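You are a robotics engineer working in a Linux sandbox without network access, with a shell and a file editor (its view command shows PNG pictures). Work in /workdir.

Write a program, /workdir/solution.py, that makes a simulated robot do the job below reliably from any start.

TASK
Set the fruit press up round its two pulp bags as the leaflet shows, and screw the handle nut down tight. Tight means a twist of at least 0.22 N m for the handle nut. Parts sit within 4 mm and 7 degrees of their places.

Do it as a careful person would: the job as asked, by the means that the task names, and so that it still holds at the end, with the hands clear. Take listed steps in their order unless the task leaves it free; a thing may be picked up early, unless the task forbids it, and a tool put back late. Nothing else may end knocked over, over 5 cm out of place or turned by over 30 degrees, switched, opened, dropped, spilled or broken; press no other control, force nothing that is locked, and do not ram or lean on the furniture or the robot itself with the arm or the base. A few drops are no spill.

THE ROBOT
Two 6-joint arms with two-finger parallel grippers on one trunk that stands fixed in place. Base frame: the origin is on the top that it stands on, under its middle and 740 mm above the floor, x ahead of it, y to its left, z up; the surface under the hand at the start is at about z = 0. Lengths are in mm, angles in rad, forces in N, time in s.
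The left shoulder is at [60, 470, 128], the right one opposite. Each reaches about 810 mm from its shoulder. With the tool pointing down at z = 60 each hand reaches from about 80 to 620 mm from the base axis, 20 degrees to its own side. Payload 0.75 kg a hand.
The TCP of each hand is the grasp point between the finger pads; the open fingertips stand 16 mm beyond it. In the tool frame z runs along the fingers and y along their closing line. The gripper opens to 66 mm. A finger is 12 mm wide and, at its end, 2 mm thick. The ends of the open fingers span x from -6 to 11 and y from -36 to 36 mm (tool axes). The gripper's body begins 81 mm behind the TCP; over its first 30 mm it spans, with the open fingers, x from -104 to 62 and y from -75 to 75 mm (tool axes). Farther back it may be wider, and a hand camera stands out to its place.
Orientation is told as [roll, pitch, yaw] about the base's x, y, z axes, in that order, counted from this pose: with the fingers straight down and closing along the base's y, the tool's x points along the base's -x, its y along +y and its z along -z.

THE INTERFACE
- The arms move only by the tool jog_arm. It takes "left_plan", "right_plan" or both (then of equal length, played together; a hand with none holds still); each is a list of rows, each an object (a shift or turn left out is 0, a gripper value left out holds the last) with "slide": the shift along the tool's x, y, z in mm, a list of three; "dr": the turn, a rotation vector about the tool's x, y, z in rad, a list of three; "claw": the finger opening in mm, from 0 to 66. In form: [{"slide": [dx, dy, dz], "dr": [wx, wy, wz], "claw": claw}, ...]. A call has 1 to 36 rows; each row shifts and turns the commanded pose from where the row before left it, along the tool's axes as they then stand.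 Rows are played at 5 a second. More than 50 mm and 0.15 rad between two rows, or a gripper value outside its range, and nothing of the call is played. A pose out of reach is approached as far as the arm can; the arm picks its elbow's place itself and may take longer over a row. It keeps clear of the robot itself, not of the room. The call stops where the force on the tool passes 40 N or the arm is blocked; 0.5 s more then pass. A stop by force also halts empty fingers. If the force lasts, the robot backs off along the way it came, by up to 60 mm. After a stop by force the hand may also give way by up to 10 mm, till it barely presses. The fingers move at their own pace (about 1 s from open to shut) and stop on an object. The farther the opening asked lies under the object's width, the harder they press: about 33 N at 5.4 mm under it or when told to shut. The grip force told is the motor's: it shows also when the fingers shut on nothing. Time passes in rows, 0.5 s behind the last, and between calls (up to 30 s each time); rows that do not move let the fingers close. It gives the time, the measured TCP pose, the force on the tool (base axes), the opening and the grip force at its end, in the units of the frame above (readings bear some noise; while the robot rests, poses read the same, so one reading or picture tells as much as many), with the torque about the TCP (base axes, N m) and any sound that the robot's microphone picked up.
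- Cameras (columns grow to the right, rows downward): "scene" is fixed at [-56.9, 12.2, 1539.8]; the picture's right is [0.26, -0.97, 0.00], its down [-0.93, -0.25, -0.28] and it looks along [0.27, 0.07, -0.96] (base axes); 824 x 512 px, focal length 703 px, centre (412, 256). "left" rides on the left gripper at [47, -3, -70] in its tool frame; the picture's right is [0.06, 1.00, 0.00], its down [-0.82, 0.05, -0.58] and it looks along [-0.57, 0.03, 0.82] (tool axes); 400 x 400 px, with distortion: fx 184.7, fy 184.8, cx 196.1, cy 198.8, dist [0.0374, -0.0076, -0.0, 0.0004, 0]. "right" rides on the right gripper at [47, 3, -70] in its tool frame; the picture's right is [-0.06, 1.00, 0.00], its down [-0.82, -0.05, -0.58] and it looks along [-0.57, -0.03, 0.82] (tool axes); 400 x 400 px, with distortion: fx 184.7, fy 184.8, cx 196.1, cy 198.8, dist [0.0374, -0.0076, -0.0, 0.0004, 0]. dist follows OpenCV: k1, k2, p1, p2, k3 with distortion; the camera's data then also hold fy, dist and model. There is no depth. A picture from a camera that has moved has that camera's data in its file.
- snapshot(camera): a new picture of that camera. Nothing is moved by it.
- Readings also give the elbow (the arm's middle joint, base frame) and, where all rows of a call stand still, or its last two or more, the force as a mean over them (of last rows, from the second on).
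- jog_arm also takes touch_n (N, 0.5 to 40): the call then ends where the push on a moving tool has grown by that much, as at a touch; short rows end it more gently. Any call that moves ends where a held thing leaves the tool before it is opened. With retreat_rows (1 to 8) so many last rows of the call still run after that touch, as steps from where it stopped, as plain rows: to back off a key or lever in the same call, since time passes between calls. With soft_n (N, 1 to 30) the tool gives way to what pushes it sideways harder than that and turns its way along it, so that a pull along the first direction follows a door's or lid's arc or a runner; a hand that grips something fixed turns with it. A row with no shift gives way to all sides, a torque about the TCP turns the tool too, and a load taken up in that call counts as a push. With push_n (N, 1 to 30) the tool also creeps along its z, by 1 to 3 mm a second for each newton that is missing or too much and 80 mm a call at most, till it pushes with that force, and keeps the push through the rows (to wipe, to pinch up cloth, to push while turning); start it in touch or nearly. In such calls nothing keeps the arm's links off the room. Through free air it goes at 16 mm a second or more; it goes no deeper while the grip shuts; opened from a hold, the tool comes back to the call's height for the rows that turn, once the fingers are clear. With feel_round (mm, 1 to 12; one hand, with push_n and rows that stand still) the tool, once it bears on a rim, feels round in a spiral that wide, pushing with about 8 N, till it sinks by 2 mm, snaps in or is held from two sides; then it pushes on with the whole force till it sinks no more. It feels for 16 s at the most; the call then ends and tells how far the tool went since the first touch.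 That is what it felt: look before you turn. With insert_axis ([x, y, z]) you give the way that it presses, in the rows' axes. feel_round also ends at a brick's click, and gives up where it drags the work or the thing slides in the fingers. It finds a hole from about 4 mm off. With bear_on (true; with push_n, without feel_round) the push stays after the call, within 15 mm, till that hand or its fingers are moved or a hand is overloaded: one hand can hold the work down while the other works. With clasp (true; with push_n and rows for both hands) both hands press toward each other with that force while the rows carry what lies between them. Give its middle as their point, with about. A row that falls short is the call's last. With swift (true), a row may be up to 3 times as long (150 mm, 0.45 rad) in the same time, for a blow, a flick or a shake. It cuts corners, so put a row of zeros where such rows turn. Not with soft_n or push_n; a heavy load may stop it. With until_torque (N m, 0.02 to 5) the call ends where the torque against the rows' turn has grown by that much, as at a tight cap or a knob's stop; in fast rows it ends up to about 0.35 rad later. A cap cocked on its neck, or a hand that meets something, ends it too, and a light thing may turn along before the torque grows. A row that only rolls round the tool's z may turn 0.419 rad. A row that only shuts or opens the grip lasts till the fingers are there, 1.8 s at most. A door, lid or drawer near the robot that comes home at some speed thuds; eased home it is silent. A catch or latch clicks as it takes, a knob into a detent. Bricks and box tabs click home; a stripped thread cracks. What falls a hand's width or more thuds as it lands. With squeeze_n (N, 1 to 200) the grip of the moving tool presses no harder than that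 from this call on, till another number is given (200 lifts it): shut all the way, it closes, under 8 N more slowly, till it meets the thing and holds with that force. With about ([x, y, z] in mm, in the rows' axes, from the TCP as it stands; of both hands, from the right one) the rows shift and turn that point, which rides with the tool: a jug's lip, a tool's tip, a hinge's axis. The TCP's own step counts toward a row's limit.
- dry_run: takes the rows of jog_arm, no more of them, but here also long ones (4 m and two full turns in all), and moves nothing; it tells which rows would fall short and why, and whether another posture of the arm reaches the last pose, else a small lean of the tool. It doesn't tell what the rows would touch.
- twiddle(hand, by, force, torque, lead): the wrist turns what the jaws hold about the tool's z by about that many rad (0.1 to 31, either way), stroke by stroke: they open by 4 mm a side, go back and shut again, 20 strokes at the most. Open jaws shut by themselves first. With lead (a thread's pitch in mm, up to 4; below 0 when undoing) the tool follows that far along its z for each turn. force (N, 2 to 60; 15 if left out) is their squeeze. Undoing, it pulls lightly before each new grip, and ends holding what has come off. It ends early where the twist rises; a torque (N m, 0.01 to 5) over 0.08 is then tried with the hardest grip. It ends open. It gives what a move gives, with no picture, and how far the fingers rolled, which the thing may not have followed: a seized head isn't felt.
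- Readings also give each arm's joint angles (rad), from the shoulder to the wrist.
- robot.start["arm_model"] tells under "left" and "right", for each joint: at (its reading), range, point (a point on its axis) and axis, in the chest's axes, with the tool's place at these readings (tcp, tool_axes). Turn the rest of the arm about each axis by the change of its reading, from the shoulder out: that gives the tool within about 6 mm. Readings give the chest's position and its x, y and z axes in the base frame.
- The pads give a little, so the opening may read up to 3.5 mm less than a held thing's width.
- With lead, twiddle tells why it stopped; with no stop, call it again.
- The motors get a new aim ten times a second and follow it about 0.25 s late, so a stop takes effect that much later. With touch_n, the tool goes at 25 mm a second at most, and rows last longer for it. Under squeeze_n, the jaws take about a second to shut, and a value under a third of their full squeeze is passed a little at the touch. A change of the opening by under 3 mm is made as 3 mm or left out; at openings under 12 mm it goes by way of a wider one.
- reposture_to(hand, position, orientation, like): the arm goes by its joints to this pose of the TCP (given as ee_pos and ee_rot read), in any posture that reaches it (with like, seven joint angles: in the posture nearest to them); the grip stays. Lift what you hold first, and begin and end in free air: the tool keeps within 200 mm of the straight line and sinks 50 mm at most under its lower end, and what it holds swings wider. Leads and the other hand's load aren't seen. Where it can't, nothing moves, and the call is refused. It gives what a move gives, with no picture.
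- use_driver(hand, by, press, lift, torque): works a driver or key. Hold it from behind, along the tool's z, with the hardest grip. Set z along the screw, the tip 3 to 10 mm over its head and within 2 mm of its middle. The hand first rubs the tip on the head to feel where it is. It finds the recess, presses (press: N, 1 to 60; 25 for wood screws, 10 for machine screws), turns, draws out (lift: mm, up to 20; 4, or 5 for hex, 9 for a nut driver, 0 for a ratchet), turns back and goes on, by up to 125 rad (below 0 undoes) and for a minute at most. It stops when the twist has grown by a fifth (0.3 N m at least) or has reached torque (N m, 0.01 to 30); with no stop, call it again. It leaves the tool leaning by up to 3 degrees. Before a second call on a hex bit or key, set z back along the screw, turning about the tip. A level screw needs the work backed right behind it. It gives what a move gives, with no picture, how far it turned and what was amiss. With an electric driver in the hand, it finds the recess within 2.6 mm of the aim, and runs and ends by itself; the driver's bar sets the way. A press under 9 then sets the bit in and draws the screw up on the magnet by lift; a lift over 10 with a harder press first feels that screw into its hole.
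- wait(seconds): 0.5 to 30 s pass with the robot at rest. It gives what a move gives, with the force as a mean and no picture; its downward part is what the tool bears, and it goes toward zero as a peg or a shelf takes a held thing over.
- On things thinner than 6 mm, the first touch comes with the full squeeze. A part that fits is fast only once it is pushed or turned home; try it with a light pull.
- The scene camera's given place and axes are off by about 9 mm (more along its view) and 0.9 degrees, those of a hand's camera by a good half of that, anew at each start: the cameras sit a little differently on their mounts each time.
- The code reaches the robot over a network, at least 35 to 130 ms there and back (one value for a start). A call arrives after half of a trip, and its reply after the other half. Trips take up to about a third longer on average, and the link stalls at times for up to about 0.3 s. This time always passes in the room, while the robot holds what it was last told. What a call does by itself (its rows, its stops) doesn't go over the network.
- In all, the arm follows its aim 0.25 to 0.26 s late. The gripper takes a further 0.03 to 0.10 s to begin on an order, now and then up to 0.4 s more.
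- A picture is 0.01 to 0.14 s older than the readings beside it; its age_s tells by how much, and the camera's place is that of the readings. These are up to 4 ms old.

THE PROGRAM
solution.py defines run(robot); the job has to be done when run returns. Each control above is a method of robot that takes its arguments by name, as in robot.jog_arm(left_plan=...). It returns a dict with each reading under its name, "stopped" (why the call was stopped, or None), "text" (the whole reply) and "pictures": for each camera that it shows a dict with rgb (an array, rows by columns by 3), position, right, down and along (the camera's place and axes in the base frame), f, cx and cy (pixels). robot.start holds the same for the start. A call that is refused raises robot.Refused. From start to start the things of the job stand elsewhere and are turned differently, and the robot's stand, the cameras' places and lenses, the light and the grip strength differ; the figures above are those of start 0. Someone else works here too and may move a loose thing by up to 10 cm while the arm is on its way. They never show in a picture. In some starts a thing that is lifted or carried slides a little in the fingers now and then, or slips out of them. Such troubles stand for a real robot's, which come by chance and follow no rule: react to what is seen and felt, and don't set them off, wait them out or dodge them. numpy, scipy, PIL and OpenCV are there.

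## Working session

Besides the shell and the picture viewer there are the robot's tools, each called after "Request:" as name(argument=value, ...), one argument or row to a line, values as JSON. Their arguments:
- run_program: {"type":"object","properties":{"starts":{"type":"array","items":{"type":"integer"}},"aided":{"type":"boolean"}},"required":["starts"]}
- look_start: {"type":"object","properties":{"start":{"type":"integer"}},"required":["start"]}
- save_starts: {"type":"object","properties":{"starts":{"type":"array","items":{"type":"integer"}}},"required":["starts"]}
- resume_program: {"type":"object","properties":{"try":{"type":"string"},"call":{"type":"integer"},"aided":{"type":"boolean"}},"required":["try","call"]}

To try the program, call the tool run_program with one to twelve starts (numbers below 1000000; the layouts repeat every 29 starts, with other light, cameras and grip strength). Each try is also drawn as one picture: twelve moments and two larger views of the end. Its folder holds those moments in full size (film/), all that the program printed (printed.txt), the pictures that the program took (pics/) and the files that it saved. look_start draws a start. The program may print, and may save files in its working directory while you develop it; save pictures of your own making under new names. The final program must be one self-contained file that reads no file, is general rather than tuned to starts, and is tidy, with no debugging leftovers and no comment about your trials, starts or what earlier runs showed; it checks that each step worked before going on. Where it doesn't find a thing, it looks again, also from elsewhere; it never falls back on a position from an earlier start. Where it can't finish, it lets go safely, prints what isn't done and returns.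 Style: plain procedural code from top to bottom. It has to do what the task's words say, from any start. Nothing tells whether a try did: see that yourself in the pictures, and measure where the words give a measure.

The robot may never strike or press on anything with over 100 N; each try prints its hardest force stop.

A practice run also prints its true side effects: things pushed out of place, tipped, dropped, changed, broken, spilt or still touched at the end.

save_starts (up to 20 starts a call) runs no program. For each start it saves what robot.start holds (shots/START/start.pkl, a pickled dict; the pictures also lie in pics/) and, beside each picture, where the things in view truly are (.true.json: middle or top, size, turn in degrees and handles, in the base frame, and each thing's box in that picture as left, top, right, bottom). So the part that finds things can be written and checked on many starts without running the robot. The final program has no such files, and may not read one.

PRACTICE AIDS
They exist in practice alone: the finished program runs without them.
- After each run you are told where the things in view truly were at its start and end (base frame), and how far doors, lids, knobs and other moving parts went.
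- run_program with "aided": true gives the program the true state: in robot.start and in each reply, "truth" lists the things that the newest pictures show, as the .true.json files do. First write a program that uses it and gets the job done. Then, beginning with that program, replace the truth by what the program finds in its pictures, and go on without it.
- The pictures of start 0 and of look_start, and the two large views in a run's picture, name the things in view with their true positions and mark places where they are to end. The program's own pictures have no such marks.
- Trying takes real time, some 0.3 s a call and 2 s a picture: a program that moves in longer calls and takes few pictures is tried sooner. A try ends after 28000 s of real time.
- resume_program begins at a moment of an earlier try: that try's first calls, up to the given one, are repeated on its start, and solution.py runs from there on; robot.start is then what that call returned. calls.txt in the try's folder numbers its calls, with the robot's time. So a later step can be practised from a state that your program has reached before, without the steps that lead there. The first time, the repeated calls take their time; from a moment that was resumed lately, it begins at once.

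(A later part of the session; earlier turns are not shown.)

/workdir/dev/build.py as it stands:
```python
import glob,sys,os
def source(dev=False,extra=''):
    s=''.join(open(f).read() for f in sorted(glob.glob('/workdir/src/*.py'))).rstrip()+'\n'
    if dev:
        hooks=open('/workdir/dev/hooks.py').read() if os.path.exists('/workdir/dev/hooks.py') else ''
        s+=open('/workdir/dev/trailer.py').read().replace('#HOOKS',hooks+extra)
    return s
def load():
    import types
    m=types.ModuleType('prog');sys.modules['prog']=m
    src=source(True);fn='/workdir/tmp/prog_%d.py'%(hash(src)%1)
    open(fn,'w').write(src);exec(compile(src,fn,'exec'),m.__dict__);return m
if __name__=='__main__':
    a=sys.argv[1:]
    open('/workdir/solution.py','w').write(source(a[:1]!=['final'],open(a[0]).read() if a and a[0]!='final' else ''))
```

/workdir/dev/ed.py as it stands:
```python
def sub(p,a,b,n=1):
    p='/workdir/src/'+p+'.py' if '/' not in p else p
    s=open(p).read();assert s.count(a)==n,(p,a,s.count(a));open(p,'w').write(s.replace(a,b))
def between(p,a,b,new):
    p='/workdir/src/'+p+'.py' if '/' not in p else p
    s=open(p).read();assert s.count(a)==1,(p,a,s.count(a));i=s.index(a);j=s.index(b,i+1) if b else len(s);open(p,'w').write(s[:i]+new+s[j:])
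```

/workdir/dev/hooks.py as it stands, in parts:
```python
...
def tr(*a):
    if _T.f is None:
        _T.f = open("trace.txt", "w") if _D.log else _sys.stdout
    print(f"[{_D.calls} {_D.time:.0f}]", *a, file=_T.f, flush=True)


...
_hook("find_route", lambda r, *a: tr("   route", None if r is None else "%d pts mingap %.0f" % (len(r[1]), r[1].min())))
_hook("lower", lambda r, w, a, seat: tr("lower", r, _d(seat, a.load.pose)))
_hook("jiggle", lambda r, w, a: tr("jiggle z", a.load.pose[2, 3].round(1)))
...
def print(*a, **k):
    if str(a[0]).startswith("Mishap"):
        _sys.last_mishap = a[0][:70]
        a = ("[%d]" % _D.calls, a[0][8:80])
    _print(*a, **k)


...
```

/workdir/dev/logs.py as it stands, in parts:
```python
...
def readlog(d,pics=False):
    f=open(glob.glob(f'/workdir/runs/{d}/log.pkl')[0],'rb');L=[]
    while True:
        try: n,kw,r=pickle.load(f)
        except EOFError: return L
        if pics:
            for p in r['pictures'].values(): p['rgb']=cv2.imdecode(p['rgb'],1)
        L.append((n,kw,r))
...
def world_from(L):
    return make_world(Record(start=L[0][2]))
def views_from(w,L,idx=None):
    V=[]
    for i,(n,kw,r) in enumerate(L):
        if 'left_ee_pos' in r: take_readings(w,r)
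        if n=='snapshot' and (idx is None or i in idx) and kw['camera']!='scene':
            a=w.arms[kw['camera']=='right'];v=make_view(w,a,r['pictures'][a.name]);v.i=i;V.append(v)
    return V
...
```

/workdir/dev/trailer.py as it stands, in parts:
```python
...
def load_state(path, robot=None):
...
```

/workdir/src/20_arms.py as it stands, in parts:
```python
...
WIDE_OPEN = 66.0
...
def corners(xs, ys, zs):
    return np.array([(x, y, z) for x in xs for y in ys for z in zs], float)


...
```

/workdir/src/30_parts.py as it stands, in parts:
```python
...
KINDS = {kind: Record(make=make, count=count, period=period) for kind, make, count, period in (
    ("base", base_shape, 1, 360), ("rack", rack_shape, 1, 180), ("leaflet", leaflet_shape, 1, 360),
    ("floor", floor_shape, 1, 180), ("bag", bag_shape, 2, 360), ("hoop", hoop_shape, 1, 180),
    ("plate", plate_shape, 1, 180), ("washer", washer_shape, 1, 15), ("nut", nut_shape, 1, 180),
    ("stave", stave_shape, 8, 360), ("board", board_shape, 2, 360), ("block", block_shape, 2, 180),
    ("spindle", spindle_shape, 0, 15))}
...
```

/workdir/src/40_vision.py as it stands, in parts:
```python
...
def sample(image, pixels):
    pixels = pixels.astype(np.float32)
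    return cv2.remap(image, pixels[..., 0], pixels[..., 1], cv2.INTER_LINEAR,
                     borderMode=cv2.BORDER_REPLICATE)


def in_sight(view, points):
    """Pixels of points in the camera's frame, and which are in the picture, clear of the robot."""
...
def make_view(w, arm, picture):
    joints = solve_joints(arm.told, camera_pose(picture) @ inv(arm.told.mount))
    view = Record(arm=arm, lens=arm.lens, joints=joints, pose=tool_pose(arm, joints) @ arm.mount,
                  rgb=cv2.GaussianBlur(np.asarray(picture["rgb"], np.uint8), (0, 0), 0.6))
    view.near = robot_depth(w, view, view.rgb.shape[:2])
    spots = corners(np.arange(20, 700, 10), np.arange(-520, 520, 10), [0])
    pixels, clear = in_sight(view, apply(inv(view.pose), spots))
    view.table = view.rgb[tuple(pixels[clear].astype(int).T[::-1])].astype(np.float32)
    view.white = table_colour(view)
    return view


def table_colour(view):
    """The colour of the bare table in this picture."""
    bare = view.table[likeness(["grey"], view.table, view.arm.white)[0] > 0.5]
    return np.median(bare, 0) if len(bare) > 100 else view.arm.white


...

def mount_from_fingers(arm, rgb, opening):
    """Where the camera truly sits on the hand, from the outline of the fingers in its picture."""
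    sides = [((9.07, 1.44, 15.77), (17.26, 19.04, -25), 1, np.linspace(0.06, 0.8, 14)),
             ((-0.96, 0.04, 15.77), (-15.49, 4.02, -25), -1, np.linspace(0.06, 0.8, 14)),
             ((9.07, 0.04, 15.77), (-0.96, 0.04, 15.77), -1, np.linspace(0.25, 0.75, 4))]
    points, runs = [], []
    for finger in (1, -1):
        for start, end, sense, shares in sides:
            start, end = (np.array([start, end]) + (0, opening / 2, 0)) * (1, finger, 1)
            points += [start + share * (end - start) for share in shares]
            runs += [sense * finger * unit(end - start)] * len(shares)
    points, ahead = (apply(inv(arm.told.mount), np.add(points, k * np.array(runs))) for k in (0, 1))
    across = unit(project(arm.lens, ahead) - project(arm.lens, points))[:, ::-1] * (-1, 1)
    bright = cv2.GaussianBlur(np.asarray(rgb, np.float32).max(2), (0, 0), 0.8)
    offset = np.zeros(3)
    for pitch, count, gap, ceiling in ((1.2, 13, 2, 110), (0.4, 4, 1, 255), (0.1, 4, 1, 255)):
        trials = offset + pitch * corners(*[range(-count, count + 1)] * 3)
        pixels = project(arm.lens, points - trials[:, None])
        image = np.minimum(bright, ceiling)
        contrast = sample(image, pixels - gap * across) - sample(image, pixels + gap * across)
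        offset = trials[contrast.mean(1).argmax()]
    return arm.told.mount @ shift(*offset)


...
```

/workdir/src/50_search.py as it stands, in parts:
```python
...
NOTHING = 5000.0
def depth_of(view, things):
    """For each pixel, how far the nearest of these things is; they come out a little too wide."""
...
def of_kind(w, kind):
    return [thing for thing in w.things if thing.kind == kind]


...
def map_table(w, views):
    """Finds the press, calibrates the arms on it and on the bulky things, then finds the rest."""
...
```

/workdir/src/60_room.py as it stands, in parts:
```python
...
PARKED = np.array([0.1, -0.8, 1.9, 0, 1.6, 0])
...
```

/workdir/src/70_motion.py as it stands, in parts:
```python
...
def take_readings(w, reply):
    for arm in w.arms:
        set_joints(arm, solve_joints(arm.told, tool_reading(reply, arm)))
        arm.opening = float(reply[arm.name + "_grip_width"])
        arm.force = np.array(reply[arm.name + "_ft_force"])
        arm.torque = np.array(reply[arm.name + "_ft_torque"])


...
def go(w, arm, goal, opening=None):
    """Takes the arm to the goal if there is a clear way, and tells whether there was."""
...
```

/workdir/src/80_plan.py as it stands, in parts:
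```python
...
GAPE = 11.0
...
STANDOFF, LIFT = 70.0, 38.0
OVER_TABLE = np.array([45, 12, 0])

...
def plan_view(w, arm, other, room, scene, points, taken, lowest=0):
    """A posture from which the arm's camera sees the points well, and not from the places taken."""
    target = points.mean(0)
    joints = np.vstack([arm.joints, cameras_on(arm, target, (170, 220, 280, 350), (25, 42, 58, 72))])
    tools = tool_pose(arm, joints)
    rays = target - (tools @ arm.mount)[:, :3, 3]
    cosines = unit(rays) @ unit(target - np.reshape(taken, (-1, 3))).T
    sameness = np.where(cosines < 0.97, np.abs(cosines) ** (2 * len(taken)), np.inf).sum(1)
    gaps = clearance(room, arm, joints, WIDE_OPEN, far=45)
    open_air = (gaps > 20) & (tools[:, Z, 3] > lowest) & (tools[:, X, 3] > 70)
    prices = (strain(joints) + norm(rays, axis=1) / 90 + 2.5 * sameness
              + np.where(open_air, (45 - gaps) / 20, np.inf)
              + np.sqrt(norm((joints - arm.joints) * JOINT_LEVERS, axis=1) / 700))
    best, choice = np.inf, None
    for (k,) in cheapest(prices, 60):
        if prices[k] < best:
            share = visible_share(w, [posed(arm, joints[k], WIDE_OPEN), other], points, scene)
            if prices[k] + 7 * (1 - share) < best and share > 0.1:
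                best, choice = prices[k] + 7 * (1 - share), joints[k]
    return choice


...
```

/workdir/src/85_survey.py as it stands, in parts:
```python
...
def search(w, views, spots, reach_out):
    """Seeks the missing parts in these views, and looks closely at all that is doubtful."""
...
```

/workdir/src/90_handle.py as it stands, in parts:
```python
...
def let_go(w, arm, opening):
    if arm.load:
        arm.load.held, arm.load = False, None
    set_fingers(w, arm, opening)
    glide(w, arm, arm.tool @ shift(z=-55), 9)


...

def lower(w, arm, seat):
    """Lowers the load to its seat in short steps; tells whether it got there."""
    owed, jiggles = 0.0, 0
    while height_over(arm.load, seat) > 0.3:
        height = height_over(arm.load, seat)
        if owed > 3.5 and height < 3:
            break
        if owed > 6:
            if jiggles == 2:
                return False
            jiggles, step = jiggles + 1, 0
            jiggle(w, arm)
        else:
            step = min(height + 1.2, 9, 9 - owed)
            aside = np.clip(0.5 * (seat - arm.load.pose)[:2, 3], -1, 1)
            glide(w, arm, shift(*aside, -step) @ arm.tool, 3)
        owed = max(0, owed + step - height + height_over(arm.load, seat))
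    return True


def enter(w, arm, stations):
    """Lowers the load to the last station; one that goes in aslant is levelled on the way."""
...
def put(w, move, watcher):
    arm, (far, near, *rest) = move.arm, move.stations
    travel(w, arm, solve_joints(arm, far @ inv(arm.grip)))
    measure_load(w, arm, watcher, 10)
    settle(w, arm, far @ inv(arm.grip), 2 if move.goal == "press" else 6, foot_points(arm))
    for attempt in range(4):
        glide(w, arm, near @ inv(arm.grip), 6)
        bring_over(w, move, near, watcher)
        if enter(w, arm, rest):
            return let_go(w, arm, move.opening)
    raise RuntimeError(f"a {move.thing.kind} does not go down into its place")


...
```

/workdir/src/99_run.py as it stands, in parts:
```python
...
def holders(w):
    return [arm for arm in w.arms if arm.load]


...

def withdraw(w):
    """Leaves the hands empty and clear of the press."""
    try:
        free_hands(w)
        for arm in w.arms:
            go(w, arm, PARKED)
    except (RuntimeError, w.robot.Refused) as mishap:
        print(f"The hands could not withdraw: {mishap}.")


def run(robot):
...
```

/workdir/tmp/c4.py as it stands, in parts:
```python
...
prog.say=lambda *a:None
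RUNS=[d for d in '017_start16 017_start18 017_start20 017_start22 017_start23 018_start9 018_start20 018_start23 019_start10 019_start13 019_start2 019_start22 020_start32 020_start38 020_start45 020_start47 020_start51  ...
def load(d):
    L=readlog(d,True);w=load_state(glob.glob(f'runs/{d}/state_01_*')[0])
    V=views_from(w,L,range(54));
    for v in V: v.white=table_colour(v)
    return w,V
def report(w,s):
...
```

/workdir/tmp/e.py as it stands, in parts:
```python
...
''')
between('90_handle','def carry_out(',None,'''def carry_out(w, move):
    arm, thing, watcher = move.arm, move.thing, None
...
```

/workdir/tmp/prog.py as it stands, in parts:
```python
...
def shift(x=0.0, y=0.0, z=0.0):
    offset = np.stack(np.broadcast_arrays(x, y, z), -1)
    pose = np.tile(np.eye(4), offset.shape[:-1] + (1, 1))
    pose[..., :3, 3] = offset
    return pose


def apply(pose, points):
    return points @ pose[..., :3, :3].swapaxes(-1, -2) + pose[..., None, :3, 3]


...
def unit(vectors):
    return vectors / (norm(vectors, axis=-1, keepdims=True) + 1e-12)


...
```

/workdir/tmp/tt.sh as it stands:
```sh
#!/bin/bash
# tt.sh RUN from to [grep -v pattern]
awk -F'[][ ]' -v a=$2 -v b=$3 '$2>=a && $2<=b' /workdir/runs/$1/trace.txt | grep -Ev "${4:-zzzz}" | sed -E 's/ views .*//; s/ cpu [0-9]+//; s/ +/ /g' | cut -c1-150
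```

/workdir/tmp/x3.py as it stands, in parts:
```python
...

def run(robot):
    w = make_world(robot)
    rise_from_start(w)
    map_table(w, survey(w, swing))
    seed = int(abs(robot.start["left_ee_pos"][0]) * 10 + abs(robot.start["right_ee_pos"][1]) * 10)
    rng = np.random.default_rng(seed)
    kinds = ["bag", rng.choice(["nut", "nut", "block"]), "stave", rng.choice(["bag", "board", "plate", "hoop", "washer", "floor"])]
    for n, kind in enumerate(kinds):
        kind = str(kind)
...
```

View /workdir/tmp/a.png

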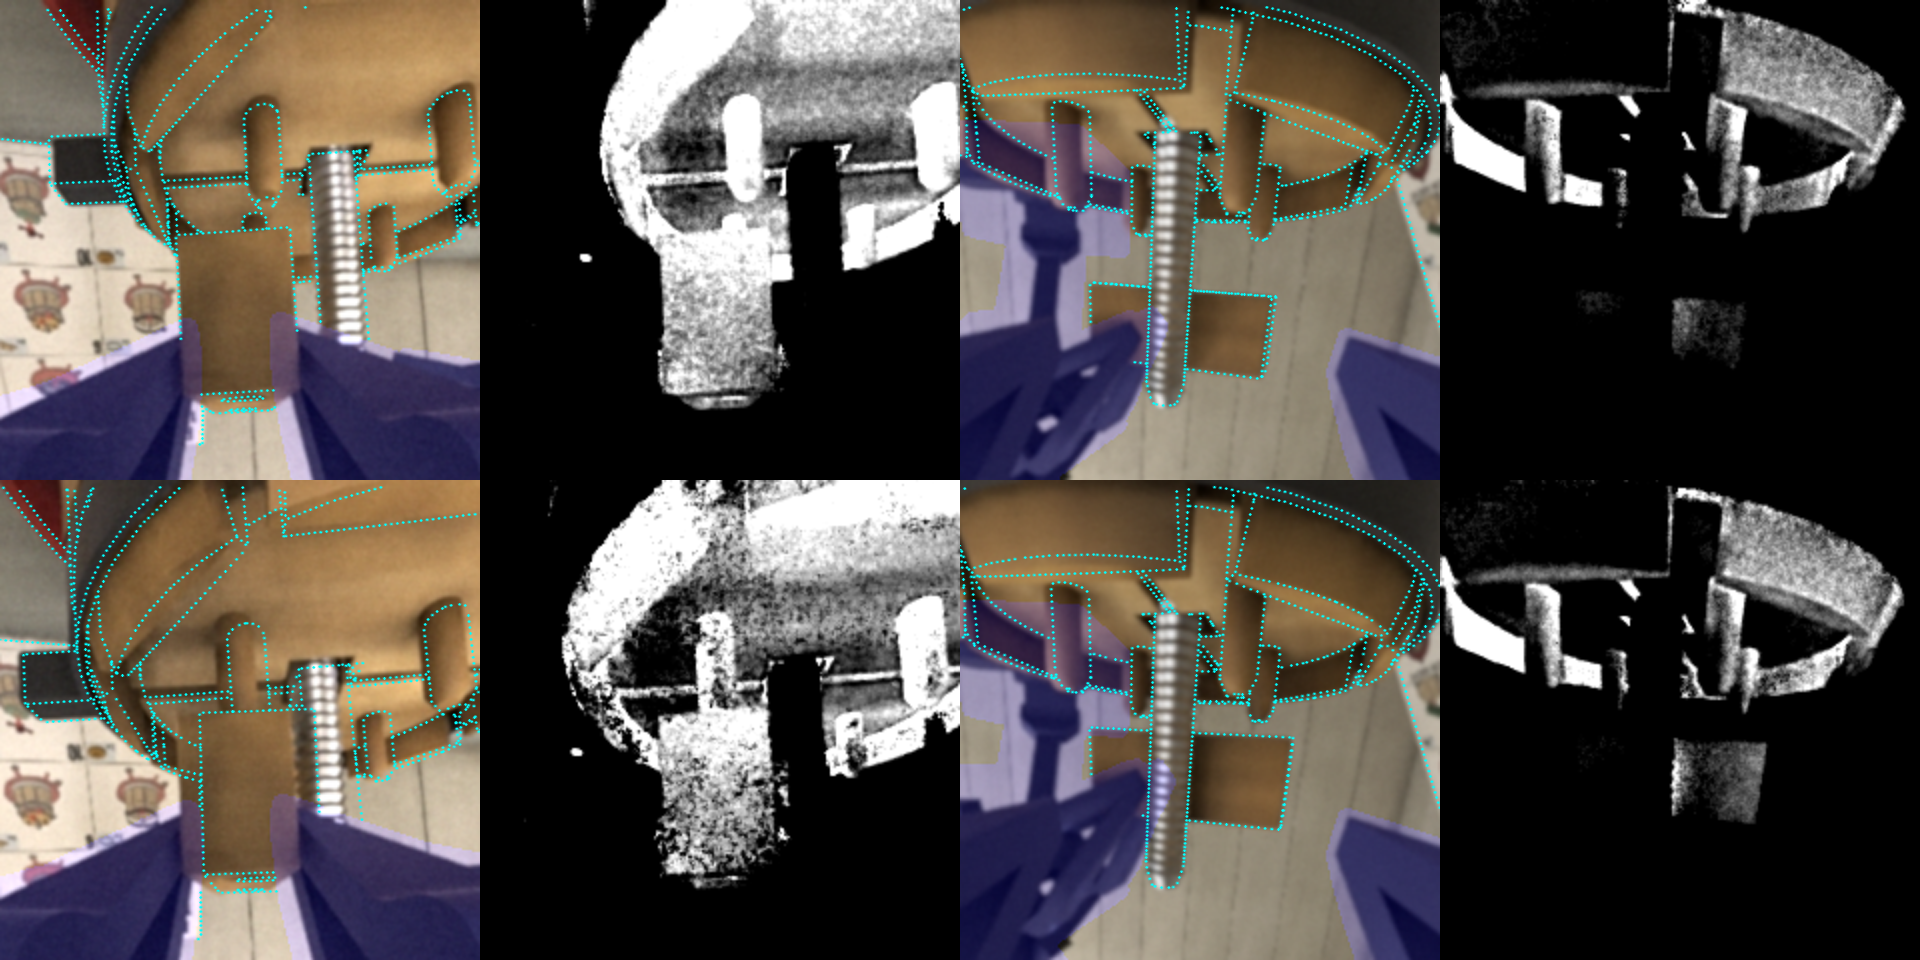

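```bash
cd /workdir && cat > tmp/c8.py <<'EOF'
import sys;sys.path.insert(0,'dev')
from logs import *
import re
for d in sys.argv[1:]:
    L=readlog(d,True)
    St=sorted((int(re.search(r'_c(\d+)',f)[1]),f) for f in glob.glob(f'runs/{d}/state_[0-9][0-9]_*'))
    R={'left':[],'right':[]};cur=None;w=load_state(St[0][1]);
    for i,(n,kw,r) in enumerate(L):
        f=[x for c,x in St if c<=i] or [St[0][1]]
        if f[-1]!=cur:
            cur=f[-1];w=load_state(cur)
        if 'left_ee_pos' in r: take_readings(w,r)
        if n!='snapshot': continue
        a=w.arms[kw['camera']=='right'];v=make_view(w,a,r['pictures'][a.name])
        spots=apply(inv(v.pose),corners(np.arange(20,700,10),np.arange(-520,520,10),[0]))
        px,clear=in_sight(v,spots);clear&=sample(depth_of(v,w.things),px[None])[0]>=NOTHING
        t=v.rgb[tuple(px[clear].astype(int).T[::-1])].astype(np.float32)
        ch=lambda x:np.log((x[[0,2]]+6)/(x[1]+6))
        if len(t)>200:
            m=np.median(t,0);R[a.name].append([*(ch(m)-ch(a.white)),m[1]/a.white[1],*(ch(v.white)-ch(a.white)),i])
        else: R[a.name].append([np.nan]*3+[*(ch(v.white)-ch(a.white)),i])
    for k,x in R.items():
        x=np.array(x);p=lambda c:np.nanpercentile(x[:,c],[0,5,50,95,100]).round(2)
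        print(d,k,len(x),np.isnan(x[:,0]).sum(),'true r',p(0),'b',p(1),'gain',p(2),'| used r',p(3),'b',p(4))
EOF
(timeout 500 python tmp/c8.py 021_start36 021_start55 020_start30 > tmp/o1.txt 2>&1 & timeout 500 python tmp/c8.py 020_start50 020_start32 020_start45 > tmp/o2.txt 2>&1; wait); cat tmp/o1.txt tmp/o2.txt | sed 's/  */ /g'
```

```text
021_start36 left 147 19 true r [-0.47 -0.09 -0.08 -0.01 0.24] b [-0.23 0.02 0.04 0.05 0.29] gain [0.61 0.78 1.06 1.24 1.34] | used r [-0.09 -0.08 -0.06 0.07 0.1 ] b [-0.2 -0.18 0.01 0.04 0.07]
021_start36 right 114 11 true r [-0.1 -0.09 -0.08 -0.06 -0.03] b [-0.01 0.01 0.04 0.06 0.06] gain [0.82 0.92 1.18 1.38 1.43] | used r [-0.09 -0.09 -0.06 0. 0.04] b [-0.19 -0.14 0.01 0.05 0.08]
021_start55 left 127 7 true r [-0.07 -0.07 -0.06 -0.04 0.01] b [-0.03 0.01 0.04 0.06 0.06] gain [0.76 0.86 1.09 1.25 1.35] | used r [-0.07 -0.06 -0.05 -0.03 0.02] b [-0.07 -0.02 0.02 0.04 0.06]
021_start55 right 101 0 true r [-0.08 -0.08 -0.07 -0.06 -0.04] b [-0. 0.01 0.04 0.05 0.06] gain [0.76 0.89 1.2 1.37 1.52] | used r [-0.08 -0.07 -0.05 -0.02 0.01] b [-0.19 -0.02 0.01 0.05 0.06]
020_start30 left 135 9 true r [-0.42 -0.07 -0.06 -0.01 0.47] b [-0.21 0.01 0.03 0.05 0.33] gain [0.45 0.79 1.04 1.19 1.25] | used r [-0.07 -0.06 -0.05 -0.02 0.02] b [-0.12 -0.03 0.02 0.04 0.05]
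020_start30 right 94 2 true r [-0.07 -0.07 -0.06 -0.04 -0.02] b [0. 0.01 0.03 0.04 0.04] gain [0.8 0.89 1.12 1.31 1.47] | used r [-0.06 -0.06 -0.04 0.01 0.1 ] b [-0.2 -0.1 0.01 0.03 0.04]
020_start50 left 130 13 true r [-0.07 -0.07 -0.06 -0.03 -0.01] b [-0.01 0. 0.03 0.05 0.06] gain [0.72 0.77 0.95 1.15 1.23] | used r [-0.07 -0.06 -0.04 0.07 0.14] b [-0.19 -0.1 0.01 0.04 0.05]
020_start50 right 168 1 true r [-0.07 -0.07 -0.06 -0.02 0.14] b [-0.04 0.02 0.05 0.06 0.19] gain [0.76 0.86 1.12 1.27 1.38] | used r [-0.08 -0.06 -0.05 -0.01 0.03] b [-0.11 -0.02 0.03 0.05 0.08]
020_start32 left 130 5 true r [-0.42 -0.07 -0.06 -0.04 0. ] b [-0.21 0.02 0.04 0.05 0.06] gain [0.59 0.88 1.04 1.22 1.26] | used r [-0.08 -0.07 -0.05 -0.02 0. ] b [-0.05 -0.04 0.02 0.04 0.04]
020_start32 right 100 0 true r [-0.07 -0.07 -0.06 -0.05 0.18] b [-0.03 0. 0.03 0.04 0.04] gain [0.67 0.84 1.1 1.24 1.32] | used r [-0.07 -0.06 -0.05 -0.01 0.06] b [-0.12 -0.03 0.01 0.03 0.04]
020_start45 left 140 11 true r [-0.4 -0.06 -0.05 -0.04 0.01] b [-0.22 0.01 0.02 0.04 0.05] gain [0.76 0.88 1.04 1.21 1.28] | used r [-0.06 -0.06 -0.04 -0.01 0. ] b [-0.11 -0.02 0.01 0.03 0.04]
020_start45 right 106 3 true r [-0.07 -0.07 -0.06 -0.05 -0.01] b [0.01 0.01 0.04 0.06 0.06] gain [0.9 0.95 1.14 1.33 1.38] | used r [-0.07 -0.07 -0.05 -0.01 0.08] b [-0.22 -0.16 0.02 0.05 0.06]
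```

```bash
cd /workdir && python - <<'EOF'
import sys;sys.path.insert(0,'dev')
from ed import *
sub('40_vision','''    spots = corners(np.arange(20, 700, 10), np.arange(-520, 520, 10), [0])
    pixels, clear = in_sight(view, apply(inv(view.pose), spots))
''','''    spots = apply(inv(view.pose), corners(np.arange(20, 700, 10), np.arange(-520, 520, 10), [0]))
    pixels, clear = in_sight(view, spots)
    clear &= sample(depth_of(view, w.things), pixels[None])[0] >= NOTHING
''')
between('40_vision','def table_colour','def mount_from_fingers','''def bare_colour(pixels, white, tolerance):
    """The median of those pixels that are of white's tint, or white itself if there are too few."""
    bare = pixels[np.ptp(np.log((pixels + 6) / (white + 6)), axis=1) < tolerance]
    return np.median(bare, 0) if len(bare) > 100 else white


def table_colour(view):
    """The colour of the bare table in this picture; a camera's tint stays, but its exposure changes."""
    white = view.arm.white
    return white * bare_colour(view.table, white, 0.12)[1] / white[1]


def balance_white(w, views):
    for arm in w.arms:
        table = np.vstack([view.table for view in views if view.arm is arm])
        arm.white = np.median(table, 0)
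        for tolerance in (0.3, 0.2):
            arm.white = bare_colour(table, arm.white, tolerance)
    for view in views:
        view.white = table_colour(view)


''')
EOF
python dev/build.py; cat > tmp/c9.py <<'EOF'
import sys;sys.path.insert(0,'dev');sys.path.insert(0,'tmp')
from logs import *
prog.say=lambda *a:None
from c4 import report
for d in sys.argv[1:]:
    s=int(d.split('start')[1]);t=time.time()
    L=readlog(d,True);w=world_from(L);V=views_from(w,L,range(54))
    old=load_state(glob.glob(f'runs/{d}/state_01_*')[0])
    map_table(w,V);ch=lambda x:np.log((x[[0,2]]+6)/(x[1]+6))
    print(d,round(time.time()-t),len(w.things),*[(ch(a.white)-ch(b.white)).round(2) for a,b in zip(w.arms,old.arms)],' '.join('%s %.2f/%.2f'%(k[:3],min([t.merit for t in of_kind(w,k)]+[1]),min(t.merit for t in of_kind(old,k))) for k in KINDS if k!='spindle'),report(w,s%29),flush=True)
EOF
(timeout 570 python tmp/c9.py 021_start36 021_start55 020_start30 020_start51 017_start16 019_start13 > tmp/o1.txt 2>&1 & timeout 570 python tmp/c9.py 020_start50 020_start32 020_start45 021_start52 017_start22 014_start15 > tmp/o2.txt 2>&1; wait); cat tmp/o1.txt tmp/o2.txt | sed 's/  */ /g'
```

```text
021_start36 53 22 [-0.07 0.03] [-0.07 0.03] bas 0.38/0.38 rac 0.64/0.56 lea 0.48/0.48 flo 0.49/0.49 bag 0.75/0.75 hoo 0.54/0.53 pla 0.74/0.74 was 0.45/0.44 nut 0.76/0.77 sta 0.53/0.51 boa 0.67/0.63 blo 0.73/0.71 [rack x115 y105 yaw-136] err 5.3/179 merit 0.53 n=8 others>=0.53
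021_start55 54 22 [-0.04 0.02] [-0.06 0.02] bas 0.47/0.47 rac 0.62/0.58 lea 0.57/0.57 flo 0.70/0.70 bag 0.65/0.66 hoo 0.58/0.58 pla 0.80/0.80 was 0.70/0.69 nut 0.79/0.79 sta 0.63/0.62 boa 0.69/0.67 blo 0.79/0.79 [rack x-39 y236 yaw30] err 3.3/-1 merit 0.73 n=8 others>=0.63
020_start30 57 22 [-0.06 0.03] [-0.05 0.02] bas 0.39/0.39 rac 0.60/0.51 lea 0.61/0.61 flo 0.62/0.62 bag 0.81/0.83 hoo 0.53/0.53 pla 0.78/0.78 was 0.51/0.49 nut 0.75/0.74 sta 0.55/0.52 boa 0.74/0.71 blo 0.80/0.79 n=8 others>=0.55
020_start51 55 22 [-0.04 0.03] [-0.06 0.02] bas 0.39/0.39 rac 0.58/0.51 lea 0.38/0.37 flo 0.63/0.63 bag 0.66/0.78 hoo 0.33/0.45 pla 0.82/0.75 was 0.57/0.53 nut 0.76/0.69 sta 0.51/0.46 boa 0.68/0.58 blo 0.73/0.69 [rack x1 y58 yaw151] err 1.9/1 merit 0.59 n=8 others>=0.51
017_start16 54 22 [-0.06 0.03] [-0.05 0.02] bas 0.36/0.34 rac 0.58/0.55 lea 0.41/0.37 flo 0.62/0.63 bag 0.73/0.74 hoo 0.47/0.53 pla 0.82/0.81 was 0.39/0.37 nut 0.64/0.65 sta 0.44/0.43 boa 0.67/0.65 blo 0.62/0.60 [rack x2 y-102 yaw171] err 0.9/-1 merit 0.44 [rack x130 y219 yaw-127] err 7.4/-168 merit 0.61 n=8 others>=0.46
019_start13 54 22 [-0.05 0.01] [-0.05 0.02] bas 0.45/0.45 rac 0.57/0.56 lea 0.50/0.49 flo 0.68/0.67 bag 0.77/0.58 hoo 0.47/0.44 pla 0.83/0.83 was 0.41/0.36 nut 0.79/0.73 sta 0.39/0.27 boa 0.46/0.45 blo 0.83/0.56 [rack x1 y68 yaw-20] err 1.4/1 merit 0.39 n=8 others>=0.45
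020_start50 53 22 [-0.06 0.03] [-0.06 0.04] bas 0.45/0.44 rac 0.49/0.46 lea 0.59/0.60 flo 0.67/0.67 bag 0.88/0.88 hoo 0.47/0.46 pla 0.80/0.80 was 0.44/0.42 nut 0.79/0.80 sta 0.62/0.60 boa 0.72/0.69 blo 0.75/0.74 n=8 others>=0.62
020_start32 54 22 [-0.06 0.04] [-0.06 0.02] bas 0.50/0.48 rac 0.72/0.68 lea 0.54/0.55 flo 0.74/0.71 bag 0.86/0.84 hoo 0.53/0.55 pla 0.86/0.78 was 0.46/0.49 nut 0.77/0.70 sta 0.59/0.47 boa 0.76/0.66 blo 0.80/0.78 [rack x-7 y62 yaw163] err 1.3/0 merit 0.59 n=8 others>=0.66
020_start45 56 22 [-0.05 0.02] [-0.05 0.03] bas 0.43/0.42 rac 0.53/0.51 lea 0.46/0.47 flo 0.78/0.73 bag 0.83/0.84 hoo 0.54/0.54 pla 0.85/0.84 was 0.61/0.63 nut 0.79/0.78 sta 0.58/0.53 boa 0.77/0.74 blo 0.82/0.75 [rack x2 y-102 yaw171] err 0.8/-0 merit 0.58 [rack x130 y219 yaw-127] err 7.5/-170 merit 0.63 n=8 others>=0.63
021_start52 53 22 [-0.05 0.04] [-0.06 0.02] bas 0.47/0.47 rac 0.69/0.64 lea 0.57/0.57 flo 0.69/0.69 bag 0.87/0.87 hoo 0.50/0.49 pla 0.88/0.88 was 0.48/0.43 nut 0.83/0.84 sta 0.58/0.30 boa 0.79/0.78 blo 0.81/0.81 [rack x-6 y217 yaw-172] err 4.7/176 merit 0.58 [rack x-2 y-7 yaw-145] err 1.4/-0 merit 0.58 n=8 others>=0.58
017_start22 55 22 [-0.06 0.03] [-0.07 0.02] bas 0.37/0.36 rac 0.74/0.65 lea 0.42/0.42 flo 0.57/0.54 bag 0.76/0.78 hoo 0.31/0.48 pla 0.78/0.75 was 0.49/0.42 nut 0.71/0.70 sta 0.52/0.50 boa 0.64/0.66 blo 0.75/0.72 [rack x1 y58 yaw151] err 1.5/0 merit 0.54 n=8 others>=0.52
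014_start15 54 22 [-0.05 0.04] [-0.07 0.02] bas 0.41/0.34 rac 0.73/0.67 lea 0.47/0.48 flo 0.58/0.57 bag 0.72/0.73 hoo 0.38/0.40 pla 0.73/0.75 was 0.32/0.28 nut 0.69/0.67 sta 0.50/0.50 boa 0.63/0.57 blo 0.72/0.69 n=8 others>=0.50
```

```bash
cd /workdir && python - <<'EOF'
import sys;sys.path.insert(0,'dev')
from ed import *
sub('80_plan','OVER_TABLE = np.array([45, 12, 0])','OVER_TABLE = np.array([45, 28, 0])')
sub('80_plan','''    cosines = unit(rays) @ unit(target - np.reshape(taken, (-1, 3))).T
''','''    squash = (1, 1, 0.5)
    cosines = unit(rays * squash) @ unit((target - np.reshape(taken, (-1, 3))) * squash).T
''')
sub('90_handle','''def lower(w, arm, seat):
    """Lowers the load to its seat in short steps; tells whether it got there."""
    owed, jiggles = 0.0, 0
''','''def lower(w, arm, seat, jiggles=2):
    """Lowers the load to its seat in short steps, until it meets something; tells whether it got there."""
    owed = 0.0
''')
sub('90_handle','''            if jiggles == 2:
                return False
            jiggles, step = jiggles + 1, 0
''','''            if not jiggles:
                return False
            jiggles, step = jiggles - 1, 0
''')
sub('90_handle','''        if enter(w, arm, rest):
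            return let_go(w, arm, move.opening)
''','''        if move.goal == "table":
            lower(w, arm, move.seat, 0)
        if move.goal == "table" or enter(w, arm, rest):
            return let_go(w, arm, move.opening)
''')
between('99_run','def withdraw','def run(','''def set_down_here(w):
    """Lowers what a hand still holds until it rests on something, and lets it go."""
    for arm in holders(w):
        height = apply(arm.load.pose, arm.load.shape.skin)[:, Z].min()
        lower(w, arm, shift(z=-height) @ arm.load.pose, 0)
        let_go(w, arm, min(arm.opening + GAPE, WIDE_OPEN))


def park(w):
    for arm in w.arms:
        go(w, arm, PARKED)


def withdraw(w):
    """Leaves the hands empty and clear of the press."""
    for step in (free_hands, set_down_here, park):
        try:
            step(w)
        except (RuntimeError, w.robot.Refused) as mishap:
            print(f"Mishap while withdrawing: {mishap}.")


''')
sub('dev/hooks.py','lambda r, w, a, seat: tr("lower"','lambda r, w, a, seat, *p: tr("lower"')
EOF
grep -n "====\|RECOVER\|SEEK\|SURVEY\|CLOSELY\|RECHECK" runs/020_start38/trace.txt | cut -d: -f2- | cut -c1-150 | sed -n 1,40p; tmp/tt.sh 020_start32 535 575 "route|settle|travel" | head -40
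```

```text
[3 8] SURVEY missing ['base', 'rack', 'leaflet', 'floor', 'bag', 'hoop', 'plate', 'washer', 'nut', 'stave', 'board', 'block']
[53 130] RECOVER None None
[53 130] ==== MOVE 1 floor left press usual tilt 40/40 w 17 from [324. 331.  12.] to [407.  97.  50.] lift [ 0.  0. 38.] cpu 50
[77 200] ==== MOVE 2 bag right table usual tilt 30/30 w 39 from [ 526. -152.   46.] to [130. 125.   0.] lift [ 0.  0. 38.] cpu 52
[100 236] ==== MOVE 3 bag left press usual tilt 20/20 w 39 from [131. 124.  45.] to [376.  98.  56.] lift [ 0.  0. 38.] cpu 54
[128 283] ==== MOVE 4 bag left table AWKWARD slant 24 tilt 33/24 w 39 from [642. 120.  46.] to [155. 175.   0.] lift [ 0.  0. 38.] cpu 57
[137 306] RECOVER [586.33 111.35 117.18] Mishap: the grip on a bag missed.
[153 354] RECHECK bag 0.71 at [641. 120.  46.] up [-0.   -0.01  1.  ] doubted
[169 398] SEEK bag 7 views 1 spots: bag 0.72 at [640. 120.  46.] up [ 0. -0.  1.] cpu 62
[169 398] CLOSELY True False
[169 398] ==== MOVE 5 bag left table AWKWARD slant 24 tilt 38/30 w 39 from [640. 120.  46.] to [180. 200.   0.] lift [ 0.  0. 38.] cpu 64
[176 415] RECOVER [586.41 111.72 130.08] Mishap: the grip on a bag missed.
[193 471] RECHECK bag 0.77 at [640. 120.  46.] up [ 0. -0.  1.] doubted
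[209 516] SEEK bag 7 views 1 spots: bag 0.75 at [640. 120.  46.] up [ 0. -0.  1.] cpu 69
[209 516] CLOSELY True False
[209 516] ==== MOVE 6 bag left table AWKWARD slant 24 tilt 38/30 w 39 from [640. 120.  46.] to [155. 175.   0.] lift [ 0.  0. 38.] cpu 71
[217 538] RECOVER [608.24 133.92 126.96] Mishap: the grip on a bag missed.
[233 583] RECHECK bag 0.75 at [640. 120.  46.] up [-0. -0.  1.] doubted
[249 633] SEEK bag 7 views 1 spots: bag 0.70 at [640. 120.  46.] up [-0. -0.  1.] cpu 75
[249 633] CLOSELY True False
[249 633] ==== MOVE 7 bag left table AWKWARD slant 24 tilt 38/30 w 41 from [640. 120.  46.] to [180. 200.   0.] lift [ 0.  0. 38.] cpu 77
[256 649] RECOVER [600.16 127.42 131.19] Mishap: the grip on a bag missed.
[274 697] RECHECK bag 0.78 at [640. 120.  46.] up [-0. -0.  1.] doubted
[292 748] SEEK bag 7 views 1 spots: bag 0.72 at [640. 121.  46.] up [ 0. -0.  1.] cpu 83
[292 748] CLOSELY True False
[292 748] ==== MOVE 8 bag left table AWKWARD slant 24 tilt 33/24 w 39 from [640. 121.  46.] to [155. 175.   0.] lift [ 0.  0. 38.] cpu 84
[302 767] RECOVER [584.98 111.87 117.07] Mishap: the grip on a bag missed.
[319 824] RECHECK bag 0.76 at [643. 118.  46.] up [-0. -0.  1.] doubted
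[335 866] SEEK bag 7 views 1 spots: bag 0.69 at [643. 118.  46.] up [ 0. -0.  1.] cpu 89
[335 866] CLOSELY True False
[335 866] ==== MOVE 9 bag left table AWKWARD slant 24 tilt 38/30 w 39 from [643. 118.  46.] to [180. 200.   0.] lift [ 0.  0. 38.] cpu 91
[342 882] RECOVER [588.35 112.48 130.2 ] Mishap: the grip on a bag missed.
[358 930] RECHECK bag 0.79 at [643. 118.  46.] up [-0.  0.  1.] doubted
[374 979] SEEK bag 7 views 1 spots: bag 0.69 at [643. 118.  46.] up [-0. -0.  1.] cpu 96
[374 979] CLOSELY True False
[374 979] ==== MOVE 10 bag left table AWKWARD slant 24 tilt 38/30 w 41 from [643. 118.  46.] to [155. 175.   0.] lift [ 0.  0. 38.] cpu 98
[384 1002] RECOVER [599.01 120.29 127.19] Mishap: the grip on a bag missed.
[402 1054] RECHECK bag 0.77 at [644. 117.  46.] up [-0. -0.  1.] doubted
[420 1099] SEEK bag 7 views 1 spots: bag 0.71 at [644. 118.  46.] up [-0. -0.  1.] cpu 103
[420 1099] CLOSELY True False
[535 1005] glide 2 err [ 0.1 -0.1 1.7] F [ 0.3 -1.2 3.3] Tz 0.00
[535 1005] lower True (0.2 -0.1 0.5 | -0.5 -0.2 -0.3)
[536 1006] fingers left 35.0 -> 34.7
[537 1008] glide 55 err [-0.3 -0.4 -0.5] F [ 0.6 -0.6 -0.6] Tz -0.01
[539 1008] CHECK (-0.8 -3.6 -1.3 | -5.8 -0.2 -0.7) sup 0.77 n 269
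[539 1008] fill 0.99 1.2
[539 1008] seated (-0.8 -3.6 -1.3 | -5.8 -0.2 -0.7)
[539 1008] ==== MOVE 17 block right table usual tilt 0/0 w 24 from [ 401. -208. 17.] to [ 130. -125. 0.] lift [ 0. 0. 38.]
[542 1021] locate (-0.1 0.9 -0.2 | 0.0 -0.0 0.8) merit 0.84
[543 1022] glide 40 err [0.1 0.4 0.5] F [0.3 0.8 1.2] Tz 0.00
[544 1024] glide 32 err [ 1.2 -0.5 -0.7] F [1.9 0.1 1.6] Tz 0.01
[545 1025] glide 1 err [-1.3 0.3 -2.3] F [ 2.4 1.5 -0.1] Tz 0.00
[546 1025] glide 2 err [-2.1 -0.7 -1. ] F [ 0. -0.6 -1.5] Tz -0.02
[547 1026] glide 2 err [1.2 0.9 1.8] F [ 0. 0.6 -1.2] Tz -0.04
[548 1027] fingers right 0 -> 23.0
[549 1029] glide 38 err [-1.1 -1.5 -2.1] F [ 0.8 0.2 -2.4] Tz 0.04
[552 1035] fit (1.7 0.6 -2.0 | 0.1 -1.0 -0.8) sup 0.75 n 264
[553 1037] glide 33 err [-1.1 2.2 0.9] F [0.2 0.2 1. ] Tz -0.01
[554 1038] glide 2 err [ 0.7 0.4 -0.4] F [1.2 0.6 0.5] Tz -0.03
[556 1038] fit (0.6 -0.1 0.4 | -0.8 -0.1 0.3) sup 0.77 n 259
[557 1039] glide 1 err [-0.8 -0.9 -0.9] F [ 0.8 3.4 -1.1] Tz 0.01
[558 1039] glide 1 err [ 0.5 -1. -0.8] F [ 0.9 1.7 -1.7] Tz -0.03
[559 1040] glide 1 err [0.7 0.6 0.9] F [ 0.9 2.3 -1.4] Tz 0.00
[560 1042] glide 9 err [ 0.5 -0.1 1.1] F [0.2 1.8 0.9] Tz 0.00
[561 1043] glide 6 err [0.2 0.4 1.6] F [ 0.8 -0.8 10.9] Tz 0.02
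[562 1043] glide 2 err [0.1 0.4 1.4] F [-0.3 -2.2 15.2] Tz 0.00
[562 1043] lower True (0.8 -0.1 0.2 | 0.0 -0.7 -0.5)
[563 1045] fingers right 35.0 -> 34.7
[564 1047] glide 55 err [-1.2 -0.7 -5. ] F [-0.2 0.4 -2.1] Tz 0.02
[565 1047] locate (0.6 -0.4 0.1 | 0.0 0.0 -0.6) merit 0.83
[565 1047] ==== MOVE 18 block left press usual tilt 20/20 w 24 from [ 131. -125. 17.] to [367. 129. 164.] lift [ 0. 0. 38.]
[570 1071] locate (2.7 0.5 -1.7 | 0.0 -0.0 -0.1) merit 0.87
[571 1072] glide 41 err [ 2.6 -0.1 1.2] F [0.9 0. 0.2] Tz -0.02
[572 1074] glide 34 err [ 1. -0.3 1.3] F [-0.8 3. 1. ] Tz 0.02
[573 1075] glide 1 err [ 0.3 0.9 -2.1] F [ 1. -2.6 0.1] Tz -0.03
[574 1076] fingers left 0 -> 23.0
[575 1078] glide 38 err [ 0.4 -1.5 0. ] F [ 0.1 -0.1 -3.2] Tz 0.01
```

```bash
cd /workdir && python dev/build.py && (timeout 550 python tmp/v8.py 4 7 > tmp/o1.txt 2>&1 & timeout 550 python tmp/v8.py 23 21 > tmp/o2.txt 2>&1; wait); tail -4 tmp/o1.txt | cut -c1-250; tail -4 tmp/o2.txt | cut -c1-250; python -m pyflakes solution.py 2>/dev/null | head
```

```text
[0 0s] tighten 0.50
4 True cpu 30 sim 1005 calls 409 pics 146 noroute 0 travels 78 [10, 12, 12, 14, 14, 14, 14, 15, 15, 15] strokes 19
[0 0s] tighten 0.50
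7 True cpu 35 sim 1065 calls 438 pics 155 noroute 0 travels 85 [10, 12, 12, 13, 14, 14, 14, 14, 15, 15] strokes 16
[0 0s] tighten 0.50
23 True cpu 30 sim 1020 calls 409 pics 146 noroute 0 travels 82 [10, 11, 12, 12, 13, 14, 14, 14, 15, 15] strokes 15
[0 0s] tighten 0.50
21 True cpu 32 sim 1015 calls 414 pics 152 noroute 0 travels 81 [7, 9, 10, 10, 12, 14, 14, 14, 14, 15] strokes 15
```

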